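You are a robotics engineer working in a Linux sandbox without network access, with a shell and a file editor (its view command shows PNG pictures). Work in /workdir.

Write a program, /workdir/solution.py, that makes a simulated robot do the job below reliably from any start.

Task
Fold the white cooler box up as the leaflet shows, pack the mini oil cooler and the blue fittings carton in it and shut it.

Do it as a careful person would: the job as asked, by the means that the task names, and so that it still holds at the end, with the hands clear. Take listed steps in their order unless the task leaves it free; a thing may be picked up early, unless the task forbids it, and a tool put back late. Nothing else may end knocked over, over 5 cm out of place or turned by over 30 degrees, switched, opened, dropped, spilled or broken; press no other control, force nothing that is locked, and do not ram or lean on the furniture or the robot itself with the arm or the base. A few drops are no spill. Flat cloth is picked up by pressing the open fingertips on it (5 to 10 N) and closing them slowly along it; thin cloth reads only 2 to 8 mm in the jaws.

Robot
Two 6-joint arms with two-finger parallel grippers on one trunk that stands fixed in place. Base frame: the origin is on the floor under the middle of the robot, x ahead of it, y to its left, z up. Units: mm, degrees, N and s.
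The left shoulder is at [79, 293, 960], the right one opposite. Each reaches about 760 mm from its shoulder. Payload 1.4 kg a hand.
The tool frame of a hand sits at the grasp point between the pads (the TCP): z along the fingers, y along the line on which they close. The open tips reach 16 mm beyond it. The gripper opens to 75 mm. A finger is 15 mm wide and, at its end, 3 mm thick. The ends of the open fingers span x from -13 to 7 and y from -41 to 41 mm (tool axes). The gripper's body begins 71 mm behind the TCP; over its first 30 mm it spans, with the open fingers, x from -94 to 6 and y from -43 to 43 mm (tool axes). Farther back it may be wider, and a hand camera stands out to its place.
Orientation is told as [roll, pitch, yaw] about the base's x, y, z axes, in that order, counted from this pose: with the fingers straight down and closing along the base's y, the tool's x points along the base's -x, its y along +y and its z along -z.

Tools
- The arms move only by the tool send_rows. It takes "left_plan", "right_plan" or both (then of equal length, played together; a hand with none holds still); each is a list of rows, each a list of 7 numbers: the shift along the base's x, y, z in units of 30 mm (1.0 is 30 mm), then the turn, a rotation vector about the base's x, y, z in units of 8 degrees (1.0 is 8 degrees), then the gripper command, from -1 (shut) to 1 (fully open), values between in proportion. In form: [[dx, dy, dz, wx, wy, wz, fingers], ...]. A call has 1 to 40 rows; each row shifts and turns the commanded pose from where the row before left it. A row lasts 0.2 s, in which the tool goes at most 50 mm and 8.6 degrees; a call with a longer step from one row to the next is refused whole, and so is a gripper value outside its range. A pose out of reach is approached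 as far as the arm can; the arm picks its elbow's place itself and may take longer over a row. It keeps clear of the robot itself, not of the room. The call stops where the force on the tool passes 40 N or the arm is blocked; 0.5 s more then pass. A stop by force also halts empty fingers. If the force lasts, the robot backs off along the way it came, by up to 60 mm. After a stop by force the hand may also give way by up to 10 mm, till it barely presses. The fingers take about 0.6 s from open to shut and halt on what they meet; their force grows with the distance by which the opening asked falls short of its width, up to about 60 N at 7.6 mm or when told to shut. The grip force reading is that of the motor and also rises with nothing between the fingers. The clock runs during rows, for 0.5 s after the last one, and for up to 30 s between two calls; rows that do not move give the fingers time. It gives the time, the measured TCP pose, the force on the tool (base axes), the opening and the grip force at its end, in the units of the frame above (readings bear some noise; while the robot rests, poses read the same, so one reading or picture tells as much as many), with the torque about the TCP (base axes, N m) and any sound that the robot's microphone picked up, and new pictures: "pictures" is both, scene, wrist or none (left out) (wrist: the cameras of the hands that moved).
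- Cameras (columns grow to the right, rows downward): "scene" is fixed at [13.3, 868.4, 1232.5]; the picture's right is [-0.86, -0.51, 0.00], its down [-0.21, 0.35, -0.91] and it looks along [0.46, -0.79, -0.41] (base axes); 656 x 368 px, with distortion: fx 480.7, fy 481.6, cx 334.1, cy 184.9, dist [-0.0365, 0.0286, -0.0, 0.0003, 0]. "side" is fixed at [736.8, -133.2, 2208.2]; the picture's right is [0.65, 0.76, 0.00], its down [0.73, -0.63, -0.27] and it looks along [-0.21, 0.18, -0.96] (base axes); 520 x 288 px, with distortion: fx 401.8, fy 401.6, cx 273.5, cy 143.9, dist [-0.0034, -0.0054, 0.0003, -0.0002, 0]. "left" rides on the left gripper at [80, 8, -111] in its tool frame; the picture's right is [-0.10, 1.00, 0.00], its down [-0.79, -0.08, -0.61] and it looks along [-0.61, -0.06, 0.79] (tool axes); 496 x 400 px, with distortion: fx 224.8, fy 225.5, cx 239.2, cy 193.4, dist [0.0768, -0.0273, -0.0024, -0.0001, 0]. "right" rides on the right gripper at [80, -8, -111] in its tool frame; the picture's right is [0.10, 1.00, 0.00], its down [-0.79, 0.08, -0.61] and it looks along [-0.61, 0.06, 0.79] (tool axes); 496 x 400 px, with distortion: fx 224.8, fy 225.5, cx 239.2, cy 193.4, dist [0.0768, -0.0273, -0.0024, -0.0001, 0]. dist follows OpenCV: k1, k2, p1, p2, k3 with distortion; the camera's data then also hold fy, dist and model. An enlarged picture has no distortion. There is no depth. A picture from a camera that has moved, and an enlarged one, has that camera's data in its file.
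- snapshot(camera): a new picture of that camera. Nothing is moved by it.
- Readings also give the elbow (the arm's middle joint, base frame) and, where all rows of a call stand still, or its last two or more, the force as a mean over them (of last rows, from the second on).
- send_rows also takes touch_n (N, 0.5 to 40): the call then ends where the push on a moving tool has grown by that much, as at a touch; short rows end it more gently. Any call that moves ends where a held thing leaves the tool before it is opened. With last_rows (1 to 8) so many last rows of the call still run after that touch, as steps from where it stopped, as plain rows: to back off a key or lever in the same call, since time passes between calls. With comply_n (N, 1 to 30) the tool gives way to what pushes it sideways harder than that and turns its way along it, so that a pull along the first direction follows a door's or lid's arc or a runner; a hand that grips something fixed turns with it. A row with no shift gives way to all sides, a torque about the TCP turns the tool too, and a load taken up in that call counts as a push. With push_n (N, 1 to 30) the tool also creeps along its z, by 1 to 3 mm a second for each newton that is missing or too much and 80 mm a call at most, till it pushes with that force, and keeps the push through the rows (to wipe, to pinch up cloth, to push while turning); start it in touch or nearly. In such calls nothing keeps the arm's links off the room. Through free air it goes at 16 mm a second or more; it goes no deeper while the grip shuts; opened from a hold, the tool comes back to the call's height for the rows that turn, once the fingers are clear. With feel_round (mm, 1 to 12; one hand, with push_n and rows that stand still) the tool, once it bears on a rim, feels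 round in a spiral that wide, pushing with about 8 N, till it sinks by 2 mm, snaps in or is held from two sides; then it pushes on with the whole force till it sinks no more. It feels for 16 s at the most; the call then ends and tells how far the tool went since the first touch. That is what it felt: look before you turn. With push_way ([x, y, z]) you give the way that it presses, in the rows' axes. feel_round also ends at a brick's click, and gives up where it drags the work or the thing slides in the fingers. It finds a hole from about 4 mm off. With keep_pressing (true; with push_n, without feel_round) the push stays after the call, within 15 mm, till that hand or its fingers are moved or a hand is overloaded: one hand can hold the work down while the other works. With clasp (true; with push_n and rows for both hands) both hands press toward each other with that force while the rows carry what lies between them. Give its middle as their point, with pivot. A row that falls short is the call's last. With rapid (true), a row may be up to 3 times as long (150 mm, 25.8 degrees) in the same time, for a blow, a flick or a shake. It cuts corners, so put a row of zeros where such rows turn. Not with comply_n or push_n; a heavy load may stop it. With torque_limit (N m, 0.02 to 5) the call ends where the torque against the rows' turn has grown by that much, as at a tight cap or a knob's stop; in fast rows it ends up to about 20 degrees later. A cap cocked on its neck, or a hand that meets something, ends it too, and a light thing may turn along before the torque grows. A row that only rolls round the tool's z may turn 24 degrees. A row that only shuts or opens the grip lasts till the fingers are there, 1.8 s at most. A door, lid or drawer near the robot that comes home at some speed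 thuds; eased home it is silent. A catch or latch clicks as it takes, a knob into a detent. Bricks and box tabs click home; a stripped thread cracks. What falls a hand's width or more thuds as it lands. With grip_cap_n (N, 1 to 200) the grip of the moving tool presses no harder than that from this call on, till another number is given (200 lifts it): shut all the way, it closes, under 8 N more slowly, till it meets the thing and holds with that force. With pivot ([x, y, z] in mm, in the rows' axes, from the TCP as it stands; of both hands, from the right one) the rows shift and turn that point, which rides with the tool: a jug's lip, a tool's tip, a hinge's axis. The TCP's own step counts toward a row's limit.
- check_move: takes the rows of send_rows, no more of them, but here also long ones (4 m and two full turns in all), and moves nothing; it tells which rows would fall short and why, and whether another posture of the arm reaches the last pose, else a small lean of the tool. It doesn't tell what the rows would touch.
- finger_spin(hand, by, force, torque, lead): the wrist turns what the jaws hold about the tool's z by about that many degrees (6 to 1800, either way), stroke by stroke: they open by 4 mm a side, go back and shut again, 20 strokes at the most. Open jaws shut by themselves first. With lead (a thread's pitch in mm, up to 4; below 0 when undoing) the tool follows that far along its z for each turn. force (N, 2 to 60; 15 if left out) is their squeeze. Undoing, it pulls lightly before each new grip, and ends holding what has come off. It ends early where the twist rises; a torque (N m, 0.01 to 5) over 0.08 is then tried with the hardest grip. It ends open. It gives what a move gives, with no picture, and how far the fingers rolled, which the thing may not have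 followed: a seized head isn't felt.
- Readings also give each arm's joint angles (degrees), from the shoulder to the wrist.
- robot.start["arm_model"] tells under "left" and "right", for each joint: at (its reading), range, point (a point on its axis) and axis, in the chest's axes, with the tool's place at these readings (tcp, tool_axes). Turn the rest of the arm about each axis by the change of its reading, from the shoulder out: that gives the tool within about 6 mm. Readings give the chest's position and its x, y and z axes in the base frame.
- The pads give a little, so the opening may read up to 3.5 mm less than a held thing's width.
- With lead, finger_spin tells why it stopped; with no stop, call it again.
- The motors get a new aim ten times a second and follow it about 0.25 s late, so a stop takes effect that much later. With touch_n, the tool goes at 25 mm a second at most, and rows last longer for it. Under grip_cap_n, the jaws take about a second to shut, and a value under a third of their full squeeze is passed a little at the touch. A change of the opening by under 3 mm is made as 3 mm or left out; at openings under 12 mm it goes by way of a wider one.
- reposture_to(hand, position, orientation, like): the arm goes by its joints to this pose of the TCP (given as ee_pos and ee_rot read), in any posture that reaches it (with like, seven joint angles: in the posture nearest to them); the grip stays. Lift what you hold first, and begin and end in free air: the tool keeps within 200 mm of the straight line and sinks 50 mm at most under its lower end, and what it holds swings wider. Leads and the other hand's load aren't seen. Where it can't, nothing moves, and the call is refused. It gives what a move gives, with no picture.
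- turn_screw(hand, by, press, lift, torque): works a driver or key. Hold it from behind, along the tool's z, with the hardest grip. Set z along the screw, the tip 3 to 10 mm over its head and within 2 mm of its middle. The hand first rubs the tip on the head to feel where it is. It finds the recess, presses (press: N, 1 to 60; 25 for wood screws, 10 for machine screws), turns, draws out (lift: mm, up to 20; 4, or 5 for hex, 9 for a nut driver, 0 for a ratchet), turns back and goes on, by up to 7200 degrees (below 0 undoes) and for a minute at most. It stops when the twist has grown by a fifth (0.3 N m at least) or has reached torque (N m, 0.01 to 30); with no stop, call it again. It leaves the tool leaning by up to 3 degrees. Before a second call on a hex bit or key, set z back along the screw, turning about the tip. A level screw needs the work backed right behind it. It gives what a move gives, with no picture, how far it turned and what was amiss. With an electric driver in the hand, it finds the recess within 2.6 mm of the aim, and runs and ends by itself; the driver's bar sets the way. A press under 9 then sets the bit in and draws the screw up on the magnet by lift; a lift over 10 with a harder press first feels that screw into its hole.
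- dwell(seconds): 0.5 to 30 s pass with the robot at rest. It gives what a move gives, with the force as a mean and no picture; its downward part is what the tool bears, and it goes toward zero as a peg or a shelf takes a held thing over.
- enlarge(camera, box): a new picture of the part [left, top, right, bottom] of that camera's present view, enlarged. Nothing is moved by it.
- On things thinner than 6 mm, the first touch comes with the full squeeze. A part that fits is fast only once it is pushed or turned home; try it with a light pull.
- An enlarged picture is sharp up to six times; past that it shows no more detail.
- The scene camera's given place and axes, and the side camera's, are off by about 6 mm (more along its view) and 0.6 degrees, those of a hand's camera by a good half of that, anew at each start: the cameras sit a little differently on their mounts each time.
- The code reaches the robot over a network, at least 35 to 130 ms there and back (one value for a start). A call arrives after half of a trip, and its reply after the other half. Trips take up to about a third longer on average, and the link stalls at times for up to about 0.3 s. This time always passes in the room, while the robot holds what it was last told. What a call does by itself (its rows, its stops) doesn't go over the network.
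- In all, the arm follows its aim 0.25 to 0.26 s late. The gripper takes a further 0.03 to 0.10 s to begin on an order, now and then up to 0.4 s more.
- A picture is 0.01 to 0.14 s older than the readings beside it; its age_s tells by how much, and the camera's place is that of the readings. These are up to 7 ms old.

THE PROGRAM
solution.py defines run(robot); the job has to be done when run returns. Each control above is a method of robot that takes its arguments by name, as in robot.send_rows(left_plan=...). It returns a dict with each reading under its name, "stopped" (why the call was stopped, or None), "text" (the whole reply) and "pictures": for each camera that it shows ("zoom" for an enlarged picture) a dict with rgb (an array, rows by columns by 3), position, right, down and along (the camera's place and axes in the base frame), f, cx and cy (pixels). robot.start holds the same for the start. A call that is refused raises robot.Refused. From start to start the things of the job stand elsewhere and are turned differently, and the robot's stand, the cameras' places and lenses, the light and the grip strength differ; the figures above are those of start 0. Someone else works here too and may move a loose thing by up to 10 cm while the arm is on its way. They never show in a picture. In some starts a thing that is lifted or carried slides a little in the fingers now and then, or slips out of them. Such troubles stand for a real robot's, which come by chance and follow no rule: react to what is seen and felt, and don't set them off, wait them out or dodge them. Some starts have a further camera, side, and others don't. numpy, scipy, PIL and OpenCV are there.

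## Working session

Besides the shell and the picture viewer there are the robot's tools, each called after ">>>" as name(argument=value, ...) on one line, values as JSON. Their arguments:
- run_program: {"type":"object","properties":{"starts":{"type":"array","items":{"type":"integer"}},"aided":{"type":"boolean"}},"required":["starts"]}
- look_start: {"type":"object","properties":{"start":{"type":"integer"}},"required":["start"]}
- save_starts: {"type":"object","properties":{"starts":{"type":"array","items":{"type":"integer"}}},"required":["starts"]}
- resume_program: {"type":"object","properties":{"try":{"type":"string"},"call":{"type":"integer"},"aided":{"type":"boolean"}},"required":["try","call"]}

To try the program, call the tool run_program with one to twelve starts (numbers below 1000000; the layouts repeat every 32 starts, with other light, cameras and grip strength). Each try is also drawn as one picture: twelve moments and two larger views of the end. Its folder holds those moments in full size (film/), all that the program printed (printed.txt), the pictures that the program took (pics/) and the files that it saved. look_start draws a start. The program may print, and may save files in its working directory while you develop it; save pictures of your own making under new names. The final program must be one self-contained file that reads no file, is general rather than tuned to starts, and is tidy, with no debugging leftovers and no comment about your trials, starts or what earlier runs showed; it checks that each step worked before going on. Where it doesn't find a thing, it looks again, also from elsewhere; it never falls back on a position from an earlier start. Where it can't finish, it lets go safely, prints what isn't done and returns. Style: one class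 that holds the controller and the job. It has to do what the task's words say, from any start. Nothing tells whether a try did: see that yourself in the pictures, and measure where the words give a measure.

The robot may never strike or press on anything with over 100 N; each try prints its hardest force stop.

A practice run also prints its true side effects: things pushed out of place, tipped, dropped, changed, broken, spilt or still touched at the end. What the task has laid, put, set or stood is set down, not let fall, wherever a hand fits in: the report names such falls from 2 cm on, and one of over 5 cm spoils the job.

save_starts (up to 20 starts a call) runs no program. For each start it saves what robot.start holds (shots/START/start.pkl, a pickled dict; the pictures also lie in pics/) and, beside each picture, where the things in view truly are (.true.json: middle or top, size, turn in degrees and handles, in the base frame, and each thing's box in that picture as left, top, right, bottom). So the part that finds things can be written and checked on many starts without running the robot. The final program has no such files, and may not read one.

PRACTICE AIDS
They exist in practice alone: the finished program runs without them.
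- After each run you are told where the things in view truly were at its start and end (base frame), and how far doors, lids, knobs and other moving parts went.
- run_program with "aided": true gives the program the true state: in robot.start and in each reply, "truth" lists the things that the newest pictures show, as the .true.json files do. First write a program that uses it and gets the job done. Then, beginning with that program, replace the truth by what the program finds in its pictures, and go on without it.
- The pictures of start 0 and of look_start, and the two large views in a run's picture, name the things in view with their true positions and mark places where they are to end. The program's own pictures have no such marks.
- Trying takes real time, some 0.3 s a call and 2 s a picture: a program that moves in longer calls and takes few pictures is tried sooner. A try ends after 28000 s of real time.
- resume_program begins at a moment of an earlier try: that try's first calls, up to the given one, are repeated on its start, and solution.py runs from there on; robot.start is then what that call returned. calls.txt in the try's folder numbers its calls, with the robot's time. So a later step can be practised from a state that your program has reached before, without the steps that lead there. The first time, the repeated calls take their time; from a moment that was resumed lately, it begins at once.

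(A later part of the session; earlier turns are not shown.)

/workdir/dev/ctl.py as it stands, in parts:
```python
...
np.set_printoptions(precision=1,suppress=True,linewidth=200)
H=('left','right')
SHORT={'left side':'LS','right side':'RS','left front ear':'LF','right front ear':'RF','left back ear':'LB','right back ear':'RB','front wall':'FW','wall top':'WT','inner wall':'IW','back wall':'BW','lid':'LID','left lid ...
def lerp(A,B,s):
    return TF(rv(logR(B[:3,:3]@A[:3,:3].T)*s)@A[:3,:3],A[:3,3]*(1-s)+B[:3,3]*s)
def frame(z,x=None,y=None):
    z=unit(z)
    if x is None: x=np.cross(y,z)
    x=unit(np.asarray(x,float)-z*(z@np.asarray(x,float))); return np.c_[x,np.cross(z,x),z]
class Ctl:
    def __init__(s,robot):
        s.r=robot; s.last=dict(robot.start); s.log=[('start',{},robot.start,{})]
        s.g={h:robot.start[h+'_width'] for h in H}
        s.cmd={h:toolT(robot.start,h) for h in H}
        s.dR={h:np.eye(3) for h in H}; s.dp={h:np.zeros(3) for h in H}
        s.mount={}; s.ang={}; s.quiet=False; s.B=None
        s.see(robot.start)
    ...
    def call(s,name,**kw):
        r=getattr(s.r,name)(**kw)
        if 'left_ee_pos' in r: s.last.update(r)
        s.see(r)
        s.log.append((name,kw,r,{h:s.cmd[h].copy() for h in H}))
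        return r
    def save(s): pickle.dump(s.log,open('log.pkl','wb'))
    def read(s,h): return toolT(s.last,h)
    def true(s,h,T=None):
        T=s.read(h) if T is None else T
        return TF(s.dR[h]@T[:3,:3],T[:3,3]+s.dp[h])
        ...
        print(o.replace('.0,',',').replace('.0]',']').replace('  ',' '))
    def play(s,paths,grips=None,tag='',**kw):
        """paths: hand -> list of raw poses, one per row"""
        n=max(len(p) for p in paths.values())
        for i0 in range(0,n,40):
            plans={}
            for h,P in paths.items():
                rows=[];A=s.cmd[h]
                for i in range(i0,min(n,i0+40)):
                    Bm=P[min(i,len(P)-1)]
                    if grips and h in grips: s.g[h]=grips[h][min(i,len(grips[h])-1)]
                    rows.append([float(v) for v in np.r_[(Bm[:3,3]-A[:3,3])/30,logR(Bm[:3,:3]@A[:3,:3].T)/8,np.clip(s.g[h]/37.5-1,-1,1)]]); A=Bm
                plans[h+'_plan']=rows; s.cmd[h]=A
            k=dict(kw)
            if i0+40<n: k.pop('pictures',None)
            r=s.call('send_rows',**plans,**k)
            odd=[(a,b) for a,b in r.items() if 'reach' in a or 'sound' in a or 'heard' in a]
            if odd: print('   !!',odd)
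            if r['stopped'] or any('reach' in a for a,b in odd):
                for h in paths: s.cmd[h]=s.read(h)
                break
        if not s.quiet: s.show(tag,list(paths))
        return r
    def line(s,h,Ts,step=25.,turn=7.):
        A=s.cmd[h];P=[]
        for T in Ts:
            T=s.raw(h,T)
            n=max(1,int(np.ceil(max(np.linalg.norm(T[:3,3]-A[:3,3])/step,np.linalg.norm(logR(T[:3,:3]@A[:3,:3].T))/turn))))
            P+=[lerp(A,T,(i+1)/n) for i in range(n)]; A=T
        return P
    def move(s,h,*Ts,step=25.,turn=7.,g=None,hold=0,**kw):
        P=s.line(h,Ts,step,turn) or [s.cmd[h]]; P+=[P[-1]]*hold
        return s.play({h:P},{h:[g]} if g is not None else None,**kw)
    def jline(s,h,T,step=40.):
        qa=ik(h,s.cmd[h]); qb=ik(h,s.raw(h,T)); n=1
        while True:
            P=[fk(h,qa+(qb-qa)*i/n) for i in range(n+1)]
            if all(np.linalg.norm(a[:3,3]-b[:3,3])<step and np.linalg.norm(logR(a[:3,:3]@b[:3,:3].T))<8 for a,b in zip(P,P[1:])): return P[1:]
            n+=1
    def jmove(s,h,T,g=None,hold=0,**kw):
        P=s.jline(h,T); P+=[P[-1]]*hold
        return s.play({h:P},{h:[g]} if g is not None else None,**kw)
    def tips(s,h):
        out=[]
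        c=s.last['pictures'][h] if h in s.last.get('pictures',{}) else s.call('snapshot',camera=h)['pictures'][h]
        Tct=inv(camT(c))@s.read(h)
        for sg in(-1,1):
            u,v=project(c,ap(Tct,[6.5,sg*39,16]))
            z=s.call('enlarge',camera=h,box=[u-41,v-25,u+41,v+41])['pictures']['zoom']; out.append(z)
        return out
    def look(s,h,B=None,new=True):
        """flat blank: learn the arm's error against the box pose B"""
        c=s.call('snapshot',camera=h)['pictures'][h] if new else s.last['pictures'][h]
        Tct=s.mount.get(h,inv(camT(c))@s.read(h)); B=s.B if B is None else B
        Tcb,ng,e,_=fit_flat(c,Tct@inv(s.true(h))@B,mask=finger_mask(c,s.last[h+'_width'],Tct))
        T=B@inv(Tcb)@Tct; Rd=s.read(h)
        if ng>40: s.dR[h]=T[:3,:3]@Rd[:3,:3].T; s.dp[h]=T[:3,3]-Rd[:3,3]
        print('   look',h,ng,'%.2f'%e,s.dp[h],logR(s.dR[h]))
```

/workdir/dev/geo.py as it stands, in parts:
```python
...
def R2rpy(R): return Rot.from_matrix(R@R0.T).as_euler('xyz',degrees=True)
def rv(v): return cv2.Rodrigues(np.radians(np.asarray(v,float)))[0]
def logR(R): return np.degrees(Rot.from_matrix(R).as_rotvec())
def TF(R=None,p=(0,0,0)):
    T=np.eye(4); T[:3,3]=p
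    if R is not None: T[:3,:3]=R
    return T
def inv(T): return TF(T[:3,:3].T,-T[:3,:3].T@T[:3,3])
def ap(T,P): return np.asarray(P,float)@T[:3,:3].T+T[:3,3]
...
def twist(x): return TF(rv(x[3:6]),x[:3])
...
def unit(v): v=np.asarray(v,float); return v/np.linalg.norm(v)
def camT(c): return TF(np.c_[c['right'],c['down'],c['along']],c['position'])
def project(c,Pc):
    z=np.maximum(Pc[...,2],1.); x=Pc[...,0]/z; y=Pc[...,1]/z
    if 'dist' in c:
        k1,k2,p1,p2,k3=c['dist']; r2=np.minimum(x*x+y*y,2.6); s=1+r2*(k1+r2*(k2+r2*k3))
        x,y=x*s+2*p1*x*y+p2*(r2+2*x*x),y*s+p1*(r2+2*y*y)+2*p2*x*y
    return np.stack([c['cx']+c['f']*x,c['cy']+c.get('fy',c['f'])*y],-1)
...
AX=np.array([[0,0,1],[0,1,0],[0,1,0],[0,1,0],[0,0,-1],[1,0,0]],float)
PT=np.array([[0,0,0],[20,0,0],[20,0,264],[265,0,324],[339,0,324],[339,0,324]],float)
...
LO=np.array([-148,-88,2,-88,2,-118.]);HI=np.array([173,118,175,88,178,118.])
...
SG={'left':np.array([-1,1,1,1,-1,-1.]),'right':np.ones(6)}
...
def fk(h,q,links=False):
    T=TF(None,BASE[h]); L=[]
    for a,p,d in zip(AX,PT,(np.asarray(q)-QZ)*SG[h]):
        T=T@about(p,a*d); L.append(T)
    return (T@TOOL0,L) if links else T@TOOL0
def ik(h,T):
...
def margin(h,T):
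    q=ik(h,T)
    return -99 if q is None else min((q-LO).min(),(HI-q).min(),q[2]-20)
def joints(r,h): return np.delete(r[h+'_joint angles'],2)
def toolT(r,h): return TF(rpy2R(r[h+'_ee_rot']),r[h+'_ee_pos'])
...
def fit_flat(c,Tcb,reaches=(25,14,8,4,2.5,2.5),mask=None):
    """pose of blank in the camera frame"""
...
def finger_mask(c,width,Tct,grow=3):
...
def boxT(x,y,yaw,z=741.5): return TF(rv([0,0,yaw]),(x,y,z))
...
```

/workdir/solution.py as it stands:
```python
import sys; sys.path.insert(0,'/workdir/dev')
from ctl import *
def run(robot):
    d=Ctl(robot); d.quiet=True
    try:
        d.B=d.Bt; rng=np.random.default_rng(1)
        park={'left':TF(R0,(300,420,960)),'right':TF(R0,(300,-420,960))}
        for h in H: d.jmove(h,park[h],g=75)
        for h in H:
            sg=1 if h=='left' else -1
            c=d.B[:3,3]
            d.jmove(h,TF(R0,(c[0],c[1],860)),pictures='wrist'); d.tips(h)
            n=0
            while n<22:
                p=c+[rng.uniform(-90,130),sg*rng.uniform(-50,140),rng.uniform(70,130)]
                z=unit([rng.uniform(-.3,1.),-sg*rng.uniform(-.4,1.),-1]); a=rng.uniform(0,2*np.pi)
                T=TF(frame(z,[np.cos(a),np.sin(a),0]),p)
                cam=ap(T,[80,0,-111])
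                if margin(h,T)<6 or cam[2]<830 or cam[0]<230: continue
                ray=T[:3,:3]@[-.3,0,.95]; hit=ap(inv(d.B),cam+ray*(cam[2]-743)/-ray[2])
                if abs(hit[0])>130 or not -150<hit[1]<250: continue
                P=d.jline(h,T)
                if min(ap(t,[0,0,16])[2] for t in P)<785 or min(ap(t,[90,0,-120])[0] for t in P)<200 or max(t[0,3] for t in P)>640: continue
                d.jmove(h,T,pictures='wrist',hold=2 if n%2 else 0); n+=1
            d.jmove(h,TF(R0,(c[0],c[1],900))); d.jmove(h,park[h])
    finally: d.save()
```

```bash
cd /workdir; cat > dev/dry.py <<'EOF'
"""kinematic dry run: python3 dev/dry.py START"""
import sys,pickle,json,glob,runpy,os,copy
sys.path.insert(0,'/workdir/dev')
from geo import *
class Dry:
    class Refused(Exception): pass
    def __init__(s,n):
        s.start=pickle.load(open(f'/workdir/shots/{n}/start.pkl','rb'))
        T={}
        for f in glob.glob(f'/workdir/shots/{n}/pics/*.true.json'):
            for t in json.load(open(f))['things']: T[t['name']]=t
        s.start['truth']=list(T.values()); s.T={h:toolT(s.start,h) for h in('left','right')}; s.w={'left':75.,'right':75.}
        s.M={h:inv(s.T[h])@camT(s.start['pictures'][h]) for h in s.T}; s.n=0
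    def pic(s,cam):
        c=dict(s.start['pictures'][cam])
        if cam in s.T:
            C=s.T[cam]@s.M[cam]; c.update(position=C[:3,3],right=C[:3,0],down=C[:3,1],along=C[:3,2],rgb=c['rgb']*0)
        return c
    def reply(s,pics=()):
        r={k:v for k,v in s.start.items() if k!='arm_model'}; r['pictures']={c:s.pic(c) for c in pics}; s.n+=1
        for h,T in s.T.items():
            r[h+'_ee_pos']=T[:3,3].tolist(); r[h+'_ee_rot']=R2rpy(T[:3,:3]).tolist(); r[h+'_width']=s.w[h]; r[h+'_mean force']=[0,0,0]
            q=ik(h,T); r[h+'_joint angles']=np.insert(q if q is not None else np.zeros(6),2,0).tolist()
        return r
    def send_rows(s,pictures=None,**k):
        hs=[h for h in s.T if h+'_plan' in k]
        for h in hs:
            assert 1<=len(k[h+'_plan'])<=40
            worst=99
            for r in k[h+'_plan']:
                r=np.array(r); assert np.linalg.norm(r[:3])*30<=50 and np.linalg.norm(r[3:6])*8<=8.6,r
                s.T[h]=TF(rv(r[3:6]*8)@s.T[h][:3,:3],s.T[h][:3,3]+30*r[:3]); s.w[h]=(r[6]+1)*37.5
                m=margin(h,s.T[h])
                if m<worst: worst=m; q=ik(h,s.T[h])
            if worst<2: print('### call',s.n+1,h,'margin',round(worst,1),q,s.T[h][:3,3])
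        return s.reply((hs if pictures in('wrist','both') else [])+(['scene'] if pictures in('scene','both') else []))
    def snapshot(s,camera): return s.reply([camera])
    def dwell(s,seconds): return s.reply()
    def enlarge(s,camera,box):
        r=s.reply(); r['pictures']={'zoom':s.pic(camera)}; return r
os.makedirs('/tmp/dry',exist_ok=True); os.chdir('/tmp/dry')
rb=Dry(int(sys.argv[1])); runpy.run_path('/workdir/solution.py')['run'](rb); print('dry ok',rb.n,'calls')
EOF
sed -i 's/d.jmove(h,TF(R0,(c\[0\],c\[1\],860)),pictures/d.jmove(h,TF(rpy2R((0,-15,-sg*40)),(c[0],c[1]+sg*20,860)),pictures/; s/d.jmove(h,TF(R0,(c\[0\],c\[1\],900)))/d.jmove(h,TF(rpy2R((0,-15,-sg*40)),(c[0],c[1]+sg*20,900)))/' solution.py; python3 dev/dry.py 10;  python3 dev/dry.py 42
```

```text
dry ok 56 calls
dry ok 56 calls
```

>>> run_program(starts=[10,42], aided=true)

```text
start 10: the program ran to its end; ended at 163 s after 56 calls; force stops 0; side effects: none; picture: runs/007_start10/film.png
truly, at the start (base frame, mm): white cooler box middle [433.0, -16.0, 741.0], turned -72.0 degrees; mini oil cooler middle [583.0, -263.0, 753.0], turned 40.0 degrees; white cooler box inside top [435.0, -15.0, 743.0], turned -72.0 degrees; blue fittings carton middle [413.0, -254.0, 753.0], turned 122.0 degrees; folded blue t-shirt middle [482.0, 516.0, 769.0], turned -89.0 degrees; folded blue t-shirt middle [490.0, 507.0, 749.0], turned -91.0 degrees; white cooler box right front ear middle [377.0, -154.0, 741.0], turned to -0.0 degrees (shut 90.0, open 0.0); white cooler box inner wall middle [295.0, -61.0, 741.0], turned to 0.0 degrees (shut 90.0, open 0.0); white cooler box wall top middle [319.0, -53.0, 741.0], turned to -0.0 degrees (shut 90.0, open 0.0); white cooler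 box right side middle [469.0, -124.0, 741.0], turned to 0.0 degrees (shut 90.0, open 0.0); white cooler box front wall middle [344.0, -45.0, 741.0], turned to -0.0 degrees (shut 90.0, open 0.0); white cooler box left side middle [397.0, 93.0, 741.0], turned to 0.0 degrees (shut 90.0, open 0.0); white cooler box left back ear middle [486.0, 122.0, 741.0], turned to 0.0 degrees (shut 90.0, open 0.0); white cooler box left front ear middle [306.0, 62.0, 741.0], turned to -0.0 degrees (shut 90.0, open 0.0); white cooler box right back ear middle [558.0, -94.0, 741.0], turned to 0.0 degrees (shut 90.0, open 0.0); white cooler box left lid wing middle [577.0, 142.0, 741.0], turned to 0.0 degrees (shut 90.0, open 0.0)
truly, at the end (base frame, mm): white cooler box middle [433.0, -16.0, 741.0], turned -72.0 degrees; mini oil cooler middle [583.0, -263.0, 753.0], turned 40.0 degrees; white cooler box inside top [435.0, -15.0, 743.0], turned -72.0 degrees; blue fittings carton middle [413.0, -254.0, 753.0], turned 122.0 degrees; folded blue t-shirt middle [482.0, 516.0, 769.0], turned -89.0 degrees; folded blue t-shirt middle [490.0, 507.0, 749.0], turned -91.0 degrees; white cooler box right front ear middle [377.0, -154.0, 741.0], turned to -0.0 degrees (shut 90.0, open 0.0); white cooler box left side middle [397.0, 93.0, 741.0], turned to 0.0 degrees (shut 90.0, open 0.0); white cooler box right side middle [469.0, -124.0, 741.0], turned to 0.0 degrees (shut 90.0, open 0.0); white cooler box left back ear middle [486.0, 122.0, 741.0], turned to 0.0 degrees (shut 90.0, open 0.0); white cooler box left front ear middle [306.0, 62.0, 741.0], turned to -0.0 degrees (shut 90.0, open 0.0); white cooler box inner wall middle [295.0, -61.0, 741.0], turned to 0.0 degrees (shut 90.0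, open 0.0); white cooler box wall top middle [319.0, -53.0, 741.0], turned to -0.0 degrees (shut 90.0, open 0.0); white cooler box front wall middle [344.0, -45.0, 741.0], turned to -0.0 degrees (shut 90.0, open 0.0); white cooler box left lid wing middle [577.0, 142.0, 741.0], turned to 0.0 degrees (shut 90.0, open 0.0)
truly, parts that move: white cooler box right front ear turns from 90 (shut) to 0 (open) degrees: -0 at the start, -0 to -0 on the way, -0 at the end; white cooler box inner wall turns from 90 (shut) to 0 (open) degrees: 0 at the start, 0 to 0 on the way, 0 at the end; white cooler box wall top turns from 90 (shut) to 0 (open) degrees: -0 at the start, -0 to -0 on the way, -0 at the end; white cooler box right side turns from 90 (shut) to 0 (open) degrees: 0 at the start, 0 to 0 on the way, 0 at the end; white cooler box front wall turns from 90 (shut) to 0 (open) degrees: -0 at the start, -0 to -0 on the way, -0 at the end; white cooler box left side turns from 90 (shut) to 0 (open) degrees: 0 at the start, 0 to 0 on the way, 0 at the end; white cooler box left back ear turns from 90 (shut) to 0 (open) degrees: 0 at the start, 0 to 0 on the way, 0 at the end; white cooler box left front ear turns from 90 (shut) to 0 (open) degrees: -0 at the start, -0 to -0 on the way, -0 at the end

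start 42: the program ran to its end; ended at 167 s after 56 calls; force stops 0; side effects: none; picture: runs/007_start42/film.png
truly, at the start (base frame, mm): white cooler box middle [433.0, -16.0, 741.0], turned -72.0 degrees; mini oil cooler middle [583.0, -263.0, 753.0], turned 40.0 degrees; white cooler box inside top [435.0, -15.0, 743.0], turned -72.0 degrees; blue fittings carton middle [413.0, -254.0, 753.0], turned 122.0 degrees; white cooler box left front ear middle [306.0, 62.0, 741.0], turned to -0.0 degrees (shut 90.0, open 0.0); white cooler box inner wall middle [295.0, -61.0, 741.0], turned to 0.0 degrees (shut 90.0, open 0.0); white cooler box wall top middle [319.0, -53.0, 741.0], turned to -0.0 degrees (shut 90.0, open 0.0); white cooler box front wall middle [344.0, -45.0, 741.0], turned to -0.0 degrees (shut 90.0, open 0.0); white cooler box left side middle [397.0, 93.0, 741.0], turned to 0.0 degrees (shut 90.0, open 0.0); white cooler box right front ear middle [377.0, -154.0, 741.0], turned to -0.0 degrees (shut 90.0, open 0.0); white cooler box left back ear middle [486.0, 122.0, 741.0], turned to 0.0 degrees (shut 90.0, open 0.0); white cooler box right side middle [469.0, -124.0, 741.0], turned to 0.0 degrees (shut 90.0, open 0.0); white cooler box back wall middle [523.0, 14.0, 741.0], turned to -0.0 degrees (shut 90.0, open 0.0); white cooler box right back ear middle [558.0, -94.0, 741.0], turned to 0.0 degrees (shut 90.0, open 0.0); white cooler box left lid wing middle [577.0, 142.0, 741.0], turned to 0.0 degrees (shut 90.0, open 0.0); white cooler box lid middle [607.0, 42.0, 741.0], turned to -0.0 degrees (shut 90.0, open 0.0)
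truly, at the end (base frame, mm): white cooler box middle [433.0, -16.0, 741.0], turned -72.0 degrees; mini oil cooler middle [583.0, -263.0, 753.0], turned 40.0 degrees; white cooler box inside top [435.0, -15.0, 743.0], turned -72.0 degrees; blue fittings carton middle [413.0, -254.0, 753.0], turned 122.0 degrees; folded blue t-shirt middle [482.0, 516.0, 769.0], turned -89.0 degrees; folded blue t-shirt middle [490.0, 507.0, 749.0], turned -91.0 degrees; white cooler box right front ear middle [377.0, -154.0, 741.0], turned to -0.0 degrees (shut 90.0, open 0.0); white cooler box right side middle [469.0, -124.0, 741.0], turned to 0.0 degrees (shut 90.0, open 0.0); white cooler box left side middle [397.0, 93.0, 741.0], turned to 0.0 degrees (shut 90.0, open 0.0); white cooler box left back ear middle [486.0, 122.0, 741.0], turned to 0.0 degrees (shut 90.0, open 0.0); white cooler box inner wall middle [295.0, -61.0, 741.0], turned to 0.0 degrees (shut 90.0, open 0.0); white cooler box left front ear middle [306.0, 62.0, 741.0], turned to -0.0 degrees (shut 90.0, open 0.0); white cooler box wall top middle [319.0, -53.0, 741.0], turned to -0.0 degrees (shut 90.0, open 0.0); white cooler box front wall middle [344.0, -45.0, 741.0], turned to -0.0 degrees (shut 90.0, open 0.0)
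truly, parts that move: white cooler box left front ear turns from 90 (shut) to 0 (open) degrees: -0 at the start, -0 to -0 on the way, -0 at the end; white cooler box inner wall turns from 90 (shut) to 0 (open) degrees: 0 at the start, 0 to 0 on the way, 0 at the end; white cooler box wall top turns from 90 (shut) to 0 (open) degrees: -0 at the start, -0 to -0 on the way, -0 at the end; white cooler box front wall turns from 90 (shut) to 0 (open) degrees: -0 at the start, -0 to -0 on the way, -0 at the end; white cooler box left side turns from 90 (shut) to 0 (open) degrees: 0 at the start, 0 to 0 on the way, 0 at the end; white cooler box right front ear turns from 90 (shut) to 0 (open) degrees: -0 at the start, -0 to -0 on the way, -0 at the end; white cooler box left back ear turns from 90 (shut) to 0 (open) degrees: 0 at the start, 0 to 0 on the way, 0 at the end; white cooler box right side turns from 90 (shut) to 0 (open) degrees: 0 at the start, 0 to 0 on the way, 0 at the end
```

```bash
cd /workdir; ls runs; cat > dev/t2.py <<'EOF'
import sys; sys.path.insert(0,'dev')
from geo import *
import pickle
np.set_printoptions(precision=1,suppress=True,linewidth=200)
D={}
for run in sys.argv[1:]:
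  L=pickle.load(open(run+'/log.pkl','rb'))
  B=boxT(433.4,-15.8,-71.7)
  for n,k,r,cmd in L[1:]:
    for h in('left','right'):
        if h in r.get('pictures',{}) and h+'_ee_pos' in r:
            c=r['pictures'][h]; T=toolT(r,h); q=joints(r,h)
            Tct=inv(camT(c))@T
            m=finger_mask(c,r[h+'_width'],Tct)
            Tcb,ng,e,pts=fit_flat(c,inv(camT(c))@B,mask=m,reaches=(30,25,14,8,4,2.5,2.5))
            Tt=B@inv(Tcb)@Tct
            D.setdefault((run,h),[]).append(dict(T=T,Tt=Tt,ng=ng,e=e,cmd=cmd[h],Tct=Tct,Tcb=Tcb,prev=np.array(k[h+'_plan'])))
            if run==sys.argv[1] and h=='left':print(h,q,ng,round(e,2),Tt[:3,3]-T[:3,3],logR(Tt[:3,:3]@T[:3,:3].T), 'trk',T[:3,3]-cmd[h][:3,3],ik(h,T)-ik(h,cmd[h]))
pickle.dump(D,open('dev/cal.pkl','wb'))
EOF
python3 dev/t2.py $(ls -d runs/* | tail -2)
```

```text
002_start0
004_start0
005_start0
006_start10
006_start42
007_start10
007_start42
left [38.5 44.5 69.  51.7 89.3 -1.6] 188 0.13 [ 2.  -4.2  1.8] [-1.5 -1.2  1.1] trk [-3.7  1.4  2.3] [ 0.1 -0.9  1.   0.1 -0.2 -0.1]
left [ 33.8  28.  119.1  -4.7 110.3  -8.6] 171 0.07 [ 0.3 -4.8  5.6] [-1.9 -1.4  0.1] trk [-1.2 -1.4 -7.4] [ 0.   1.3 -0.6  0.3 -0.5  0.3]
left [ 38.3  41.8  82.4  49.9 109.4   1.4] 173 0.1 [ 2.9 -3.4  0.8] [-1.7 -1.8  1.1] trk [1.6 3.  4.6] [-0.3 -0.9  0.4 -0.1  0.4 -0.4]
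left [ 48.1  24.1 111.2  19.4 126.2  26.4] 193 0.09 [ 2.2 -2.8  3.2] [-1.7 -1.5  0.5] trk [-1.2  1.1 -5.9] [-0.2  0.8 -0.   0.1 -0.6 -0.3]
left [ 17.4  45.1  72.1  50.   58.6 -85.9] 233 0.11 [-1.8 -3.6  4.1] [-1.  -0.6  0.9] trk [-0.   0.6  3.6] [ 0.1 -0.8  0.5 -0.3  0.6  0.1]
left [ 36.1  15.  131.1  -4.8  88.   15.6] 255 0.12 [ 1.5 -1.3  5.6] [-1.4 -1.   0.7] trk [-0.   0.5 -2.5] [-0.2  0.6 -0.4  0.5 -0.5 -0.4]
left [ 28.   48.1  63.5  51.4  77.1 -81.4] 168 0.1 [-2.7 -4.6  3.2] [-1.3 -0.7  1. ] trk [-1.8  0.9  4.6] [ 0.2 -1.3  1.4 -0.6  0.7  0.2]
left [31.3 55.2 59.5 39.  74.1 23.1] 91 0.05 [3.4 3.  5.2] [-1.2 -0.7  0.8] trk [1.2 3.2 5.7] [-0.2 -1.1  0.7  0.   0.4 -0.4]
left [ 26.3  42.8  75.5  47.5  82.4 -20. ] 194 0.12 [ 1.7 -5.5  2.1] [-1.3 -1.3  1. ] trk [-0.5 -4.5 -8. ] [ 0.3  1.   0.1 -1.  -0.6  0.6]
left [42.4 42.1 80.5 50.  92.2 69.8] 120 0.09 [ 4.6 -1.2  1.6] [-0.7 -1.4  1.4] trk [ 3.1 -3.   4.2] [-0.1 -0.6  0.1 -0.9 -0.4 -0.4]
left [ 42.2  51.2  72.5  46.3 105.8 -89.9] 130 0.14 [-4.2 -5.  -0.3] [-1.4 -0.7  1. ] trk [-4.2 -0.7  4.8] [ 0.2 -1.   0.3  0.9 -0.7  0.4]
left [ 37.5  26.1 124.5  -6.9  97.6 -89.5] 160 0.12 [-4.3 -4.4  2.8] [-1.5 -0.4  0.3] trk [-0.2 -2.7 -4.3] [ 0.5  1.1 -1.   0.8  0.7 -0. ]
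left [ 21.3  21.3 111.4  29.9  69.7 -16. ] 283 0.14 [ 2.  -4.   3.9] [-1.  -1.3  1. ] trk [-2.4  1.6 -9.1] [ 0.2  1.1  0.4 -0.4  0.6 -0.7]
left [ 29.5  28.8 116.7  -3.7  62.7 -40.3] 163 0.11 [-1.8 -1.3  6.5] [-1.3 -0.7  1.2] trk [3.4 2.2 5.8] [-0.4 -0.8 -0.3  0.7  0.3  0.3]
left [29.8 34.6 97.5 30.5 91.6 21.8] 140 0.08 [ 3.8 -1.2  3.6] [-1.2 -1.6  1.3] trk [ 0.2 -0.   2.3] [-0.1 -0.6  0.5 -0.4 -0.4 -0.2]
left [ 32.8  29.7 113.1   9.1  67.4  72.5] 108 0.14 [2.6 1.3 2.5] [ 0.  -1.   1.4] trk [-1.1  2.  -7.1] [-0.   0.8  0.2 -0.2  0.3 -0.2]
left [ 20.4  49.6  65.5  47.2  59.6 -65.5] 182 0.09 [-2.  -4.1  4.6] [-1.1 -0.7  1. ] trk [ 0.6 -1.6  2. ] [ 0.3 -0.3  0.1 -0.4  0.6  0.5]
left [ 23.9   4.5 146.   -7.8  88.6  69.2] 180 0.07 [1.8 2.4 6.1] [-1.1 -1.4  1.1] trk [-1.1  1.3 -3.9] [-0.3  0.7  0.  -0.1 -0.5 -0.2]
left [ 55.8  30.8 115.1  14.5 116.1 -75. ] 129 0.11 [-3.4 -2.6 -1.3] [-2.3 -0.6  1. ] trk [-0.1  0.2  0.7] [-0.2 -0.6  0.6 -0.7 -0.7  0.5]
left [ 55.6  38.5  95.3  32.  112.5 -32.8] 164 0.09 [-1.8 -6.4 -0.1] [-1.9 -0.8  0.6] trk [-0.3 -1.2  2.7] [ 0.4 -0.5  0.5 -0.5  0.7 -0.4]
left [  45.4   47.6   79.9   58.8  112.2 -105.7] 79 0.14 [-4.4 -5.4 -0.6] [-1.4 -1.3  1.3] trk [-0.5 -1.9  3.1] [ 0.3 -0.6  0.4 -0.4  0.2  0.6]
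left [ 41.1  47.6  88.1  -4.5  95.2 -30. ] 92 0.08 [-3.7 -1.7  6.4] [-1.6 -0.5 -0.4] trk [-1.3 -0.9  2.4] [ 0.3 -0.3 -0.2  0.7  0.4 -0.1]
left [ 58.7  28.8 123.8  -3.1 117.5 -90.9] 118 0.16 [-4.4 -1.4 -0.7] [-2.1 -0.3  0.7] trk [ 2.6 -2.9 -3.9] [-0.3  1.1 -1.1  0.1 -0.6  0.5]
```

```bash
cd /workdir; cat > dev/t3.py <<'EOF'
import sys; sys.path.insert(0,'dev')
from geo import *
import pickle
np.set_printoptions(precision=2,suppress=True,linewidth=200)
D=pickle.load(open('dev/cal.pkl','rb'))
def grav(h,q):
    T,L=fk(h,q,True)
    pts=[(1,[20,0,130],1.4),(2,[140,0,324],1.0),(3,[320,0,340],.45),(4,[370,0,324],.4),(5,[410,0,324],.6)]
    tau=np.zeros(6)
    for i,p,m in pts:
        P=ap(L[i],p)
        for j in range(i+1):
            a=L[j][:3,:3]@AX[j]*SG[h][j]; o=ap(L[j],PT[j]); tau[j]+=np.cross(P-o,[0,0,-9.81*m])@a/1000
    return tau
for (run,h),S in D.items():
    S=[s for s in S if s['ng']>85]
    for s in S: s['q']=ik(h,s['T']); s['tau']=grav(h,s['q']); s['e']=s['q']-ik(h,s['cmd'])
    for name,use in [('mount+rot',[2,3,4]),('off+mount',[0,2]),('+base',[0,2,3]),('+flex',[0,1,2,3]),('+flex+dir',[0,1,2,3,5]),('+sgn',[0,1,2,3,6])]:
        def res(x,full=False):
            X=x.reshape(7,6); out=[]
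            for s in S:
                T=twist(X[3])@fk(h,s['q']+X[0]+X[1]*s['tau']+X[5]*np.tanh(s['e']/.3)+X[6]*np.tanh(s['tau']/.05))
                T[:3,:3]=rv(X[4][3:])@T[:3,:3]; T=T@twist(X[2])
                out.append(np.r_[T[:3,3]-s['Tt'][:3,3],logR(T[:3,:3]@s['Tt'][:3,:3].T)*3])
            if full: return np.array(out)
            sg=np.array([[3]*6,[1]*6,[3,3,3,.4,.4,.4],[3,3,3,.3,.3,.3],[3]*6,[.5]*6,[.5]*6],float)
            for i in range(7):
                if i not in use: sg[i]=1e-4
            return np.r_[np.ravel(out),.5*x/sg.ravel()]
        r=least_squares(res,np.zeros(42)); o=res(r.x,True)
        print(run[-2:],h,name,o.std(0)/[1,1,1,3,3,3])
        if name=='+flex': print(r.x.reshape(7,6)[:4])
    print('trk rms',np.std([s['e'] for s in S],0),np.max([abs(s['e']) for s in S],0),np.mean([s['e'] for s in S],0))
EOF
python3 dev/t3.py
```

```text
10 left mount+rot [0.68 1.39 1.35 0.27 0.22 0.29]
10 left off+mount [0.93 1.56 0.8  0.22 0.16 0.29]
10 left +base [0.76 1.39 0.49 0.22 0.15 0.26]
10 left +flex [0.49 1.31 0.63 0.19 0.09 0.25]
[[-0.47 -0.26 -0.62 -1.82 -0.51  1.1 ]
 [ 0.    0.01  0.31  0.38  0.62  0.  ]
 [-4.61 -0.28 -0.13  0.03 -0.53 -0.02]
 [ 6.46  2.4  -1.77  0.1  -0.67 -0.31]]
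10 left +flex+dir [0.45 0.83 0.6  0.19 0.13 0.19]
10 left +sgn [0.47 1.29 0.65 0.2  0.09 0.24]
trk rms [0.26 0.86 0.57 0.53 0.53 0.36] [0.53 1.28 1.37 1.01 0.69 0.68] [ 0.01 -0.04  0.14 -0.06  0.   -0.02]
10 right mount+rot [0.77 0.88 1.66 0.23 0.2  0.18]
10 right off+mount [0.89 1.3  1.01 0.16 0.19 0.21]
10 right +base [0.67 1.03 0.56 0.15 0.18 0.16]
10 right +flex [0.66 0.91 0.45 0.14 0.13 0.16]
[[-0.41 -0.78  0.59 -1.28 -0.12  0.52]
 [-0.    0.08 -0.05  0.36  0.93 -0.  ]
 [ 2.15  1.54  4.09  0.01 -0.14 -0.01]
 [ 5.9  -3.   -3.51 -0.21 -0.71  0.27]]
10 right +flex+dir [0.45 0.58 0.31 0.1  0.09 0.12]
10 right +sgn [0.67 0.88 0.44 0.14 0.12 0.15]
trk rms [0.27 0.83 0.55 0.66 0.57 0.56] [0.55 1.39 1.16 1.41 0.77 0.93] [ 0.06 -0.02 -0.01  0.21 -0.    0.01]
42 left mount+rot [0.64 1.2  1.33 0.26 0.21 0.28]
42 left off+mount [0.87 1.26 0.82 0.2  0.14 0.28]
42 left +base [0.71 1.19 0.46 0.2  0.13 0.26]
42 left +flex [0.52 1.1  0.53 0.16 0.11 0.24]
[[-0.53 -0.77  0.07 -1.78 -0.51  1.18]
 [-0.    0.03  0.23  0.27  0.74  0.  ]
 [-2.76  0.33  0.85 -0.17  0.03 -0.03]
 [ 7.02  2.06 -2.36  0.08 -0.63 -0.34]]
42 left +flex+dir [0.39 0.53 0.43 0.17 0.13 0.18]
42 left +sgn [0.48 1.09 0.54 0.17 0.1  0.23]
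trk rms [0.29 0.87 0.63 0.63 0.51 0.46] [0.57 1.33 1.64 1.13 0.75 0.76] [ 0.03 -0.05  0.11  0.02 -0.02 -0.05]
42 right mount+rot [0.76 0.82 1.67 0.23 0.19 0.18]
42 right off+mount [0.82 1.22 0.99 0.15 0.18 0.22]
42 right +base [0.65 0.96 0.52 0.15 0.17 0.17]
42 right +flex [0.65 0.85 0.43 0.13 0.13 0.16]
[[-0.34 -0.47  0.53 -1.42 -0.05  0.71]
 [ 0.    0.06 -0.01  0.31  1.07 -0.  ]
 [ 3.58 -0.1  -2.94  0.05 -0.03  0.01]
 [ 5.61 -3.21 -2.23 -0.25 -0.67  0.25]]
42 right +flex+dir [0.52 0.65 0.33 0.1  0.09 0.1 ]
42 right +sgn [0.64 0.81 0.43 0.13 0.11 0.16]
trk rms [0.23 0.97 0.75 0.6  0.55 0.5 ] [0.63 1.46 1.28 1.23 1.04 0.91] [ 0.1  -0.05  0.12  0.13  0.06  0.07]
```

```bash
cd /workdir; cat >> dev/geo.py <<'EOF'
def rays(c,uv):
    uv=np.asarray(uv,float); x=(uv[...,0]-c['cx'])/c['f']; y=(uv[...,1]-c['cy'])/c.get('fy',c['f'])
    if 'dist' in c:
        K=np.array([[c['f'],0,c['cx']],[0,c.get('fy',c['f']),c['cy']],[0,0,1]])
        xy=cv2.undistortPoints(uv.reshape(-1,1,2),K,np.array(c['dist'],float)).reshape(uv.shape); x,y=xy[...,0],xy[...,1]
    return np.stack([x,y,np.ones_like(x)],-1)
def tip_ray(z,Tct,sg):
    """camera ray to the apex of a finger in an enlarged picture"""
    g=cv2.GaussianBlur(z['rgb'][...,0].astype('f4'),(0,0),1.)
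    a=project(z,ap(Tct,[6.5,sg*39,16])); b=project(z,ap(Tct,[6.5,sg*40,6])); d=unit(a-b)
    dark=np.percentile(g,4); bright=np.percentile(g,70)
    m=(g<dark+.42*(bright-dark)).astype('u1')
    m=cv2.morphologyEx(m,cv2.MORPH_OPEN,np.ones((9,9),'u1'))
    n,lab,st,_=cv2.connectedComponentsWithStats(m)
    k=1+np.argmax([(lab[-5]==i).sum() for i in range(1,n)])
    yy,xx=np.nonzero(lab==k); P=np.c_[xx,yy]; t=P@d; top=np.sort(t)[-4]
    side=np.array([-d[1],d[0]]); band=P[(t>top-16)&(t<top-8)]@side
    uv=d*top+side*band.mean()
    return rays(z,uv),uv,np.ptp(band)
EOF
cat > dev/t4.py <<'EOF'
import sys; sys.path.insert(0,'dev')
from geo import *
import pickle
np.set_printoptions(precision=2,suppress=True,linewidth=200)
ims=[]
for run in('runs/007_start10','runs/007_start42'):
    L=pickle.load(open(run+'/log.pkl','rb'))
    Z=[(k['camera'],r) for n,k,r,_ in L if n=='enlarge']
    for i in(0,2):
        h=Z[i][0]; Tct=inv(camT(L[0][2]['pictures'][h]))@toolT(L[0][2],h)
        R=[]
        for j,sg in((0,-1),(1,1)):
            z=Z[i+j][1]['pictures']['zoom']; ray,uv,w=tip_ray(z,Tct,sg); R.append(ray)
            im=z['rgb'].copy(); cv2.circle(im,tuple(uv.astype(int).tolist()),3,(255,0,0),-1); cv2.circle(im,tuple(project(z,ap(Tct,[6.5,sg*39,16])).astype(int).tolist()),3,(0,255,0),-1); ims.append(im[:280,120:380])
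        def f(x):
            P=ap(Tct,np.array([[6,-39,16],[6,39,16]])+x); return np.ravel(P[:,:2]/P[:,2:]-np.array(R)[:,:2])*146
        r=least_squares(f,np.zeros(3)); print(run,h,r.x,r.fun,z['f'],w)
cv2.imwrite('dev/m1.png',np.vstack([np.hstack(ims[:4]),np.hstack(ims[4:])])[...,::-1])
EOF
python3 dev/t4.py
```

```text
runs/007_start10 left [2.69 0.79 2.71] [-0.02 -0.21  0.02  0.21] 1355.5 39.11244587294266
runs/007_start10 right [-3.18 -1.36 -1.82] [-0.    0.03  0.   -0.03] 1353.8 41.67545672957915
runs/007_start42 left [ 1.02 -0.91  1.13] [-0.01 -0.12  0.01  0.11] 1355.5 39.11508005774567
runs/007_start42 right [-4.97  0.2   5.31] [-0.    0.04  0.   -0.04] 1352.2 40.94170324318904
```

View /workdir/dev/m1.png

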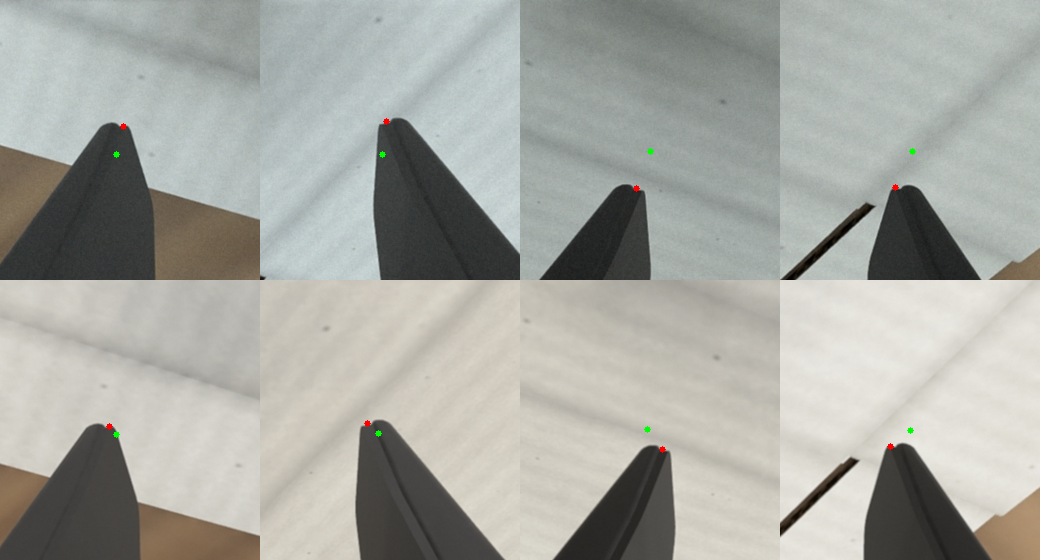

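```bash
cd /workdir; python3 - <<'EOF'
import re
s=open('dev/geo.py').read()
s=s.replace("a=project(z,ap(Tct,[6.5,sg*39,16])); b=project(z,ap(Tct,[6.5,sg*40,6])); d=unit(a-b)","a=project(z,ap(Tct,[6.5,0,16])); b=project(z,ap(Tct,[6.5,0,6])); d=unit(a-b)")
s=s.replace("(t>top-16)&(t<top-8)","(t>top-9)&(t<top-3)")
open('dev/geo.py','w').write(s)
s=open('dev/ctl.py').read()
a=s.index("    def tips(s,h):"); b=s.index("    def look(")
s=s[:a]+'''    def tips(s,h):
        c=s.r.start['pictures'][h] if h in s.r.start.get('pictures',{}) else None
        Tct=None; R=[]
        for sg in(-1,1):
            if Tct is None:
                c=s.call('snapshot',camera=h)['pictures'][h]; Tct=inv(camT(c))@s.read(h)
            u,v=project(c,ap(Tct,[6.5,sg*39,16]))
            z=s.call('enlarge',camera=h,box=[u-41,v-25,u+41,v+41])['pictures']['zoom']; R.append(tip_ray(z,Tct,sg)[0])
        def f(x):
            P=ap(Tct,np.array([[6,-39,16],[6,39,16]])+x); return np.ravel(P[:,:2]/P[:,2:]-np.array(R)[:,:2])*146
        r=least_squares(f,np.zeros(3)); s.mount[h]=Tct@TF(None,r.x); print('   tips',h,r.x,r.fun)
    def at(s,p,z,x=None,y=None,off=(0,0,16)):
        """tool pose whose point off lies at p (box frame)"""
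        R=frame(z,x,y); return s.B@TF(R,np.array(p,float)-R@np.array(off,float))
'''+s[b:]
# friction compensation
s=s.replace("s.mount={};","s.want={h:s.cmd[h].copy() for h in H}; s.sgn={h:np.zeros(6) for h in H}; s.mount={};")
s=s.replace("def play(s,paths,grips=None,tag='',**kw):","def play(s,paths,grips=None,tag='',comp=1.,**kw):")
s=s.replace("""                    Bm=P[min(i,len(P)-1)]
""","""                    Bm=P[min(i,len(P)-1)]
                    qa,qb=ik(h,s.want[h]),ik(h,Bm); s.want[h]=Bm
                    if qa is not None and qb is not None:
                        s.sgn[h]=np.clip(s.sgn[h]+(qb-qa)/.15,-1,1)
                        Bm=fk(h,np.clip(qb+comp*FR*s.sgn[h],LO+.3,HI-.3))
                    A0=A; dpp=np.linalg.norm(Bm[:3,3]-A[:3,3])/49; dww=np.linalg.norm(logR(Bm[:3,:3]@A[:3,:3].T))/8.5
                    if max(dpp,dww)>1: Bm=lerp(A,Bm,1/max(dpp,dww))
""")
s=s.replace("for h in paths: s.cmd[h]=s.read(h)","for h in paths: s.cmd[h]=s.read(h); s.want[h]=s.read(h); s.sgn[h]*=0")
s=s.replace("A=s.cmd[h];P=[]","A=s.want[h];P=[]").replace("or [s.cmd[h]]","or [s.want[h]]").replace("qa=ik(h,s.cmd[h]); qb","qa=ik(h,s.want[h]); qb")
s=s.replace("H=('left','right')","H=('left','right'); FR=np.array([.25,.85,.55,.55,.5,.4])")
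open('dev/ctl.py','w').write(s)
s=open('dev/dry.py').read()
s=s.replace("r['pictures']={'zoom':s.pic(camera)}; return r","c=s.pic(camera); c['rgb']=c['rgb']*0+200; c['rgb'][200:,200:260]=20; r['pictures']={'zoom':c}; return r")
s=s.replace("os.makedirs","import ctl; ctl.Ctl.tips=lambda s,h:None\nos.makedirs")
open('dev/dry.py','w').write(s)
EOF
python3 dev/t4.py; cat > solution.py <<'EOF'
import sys; sys.path.insert(0,'/workdir/dev')
from ctl import *
def dn(a,d=(1,0,0)): # fingers lean by a degrees toward d
    return np.array(d,float)*np.sin(np.radians(a))+[0,0,-np.cos(np.radians(a))]
def run(robot):
    d=Ctl(robot)
    try:
        d.B=boxT(433.4,-15.8,-71.7)
        L=lambda z:d.at((-45,-10,z),dn(25),x=(0,-1,0))
        d.jmove('left',L(70)); d.tips('left'); d.look('left'); d.move('left',L(25),g=0,hold=3); d.look('left')
        R=lambda x,z,a=25:d.at((x,0,z),dn(a,(-1,0,0)),x=(0,-1,0))
        d.jmove('right',R(110,70)); d.tips('right'); d.look('right'); d.move('right',R(146,20),g=0,hold=3); d.look('right')
        for z in(10,5,2,0,-3,-6): d.move('left',L(z),tag='Lz%d'%z)
        for z in(8,3,0,-2,-4): d.move('right',R(146,z),tag='Rz%d'%z)
        d.look('right')
        for x in(141,138,135,132): d.move('right',R(x,-3),tag='x%d'%x)
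        d.call('enlarge',camera='right',box=[180,110,320,220])
        for a in (5,10,15,20,30,40,50,60):
            r=41; d.move('right',R(91.5+r*np.cos(np.radians(a)),-3+r*np.sin(np.radians(a))),tag='a%d'%a,pictures='both' if a in(20,60) else None)
        d.move('right',R(150,30),tag='back')
    finally: d.save()
EOF
sed -i "s/k=dict(kw)/k={a:b for a,b in kw.items() if b is not None}/" dev/ctl.py; python3 dev/dry.py 10 | grep -v '^[0-9]'
```

```text
runs/007_start10 left [ 4.84  1.02 -0.62] [-0.01 -0.15  0.01  0.14] 1355.5 33.034783472911926
runs/007_start10 right [-0.83 -1.59 -5.07] [-0.    0.01  0.   -0.01] 1353.8 33.00479067093997
runs/007_start42 left [ 3.17 -0.77 -2.04] [-0.01 -0.06  0.01  0.06] 1355.5 32.00064476297305
runs/007_start42 right [-2.57 -0.02  1.83] [-0.    0.02  0.   -0.02] 1352.2 32.00786233048362
   look left 0 9.00 [0. 0. 0.] [0. 0. 0.]
   look left 0 9.00 [0. 0. 0.] [0. 0. 0.]
   look right 0 9.00 [0. 0. 0.] [0. 0. 0.]
   look right 0 9.00 [0. 0. 0.] [0. 0. 0.]
   look right 0 9.00 [0. 0. 0.] [0. 0. 0.]
dry ok 34 calls
```

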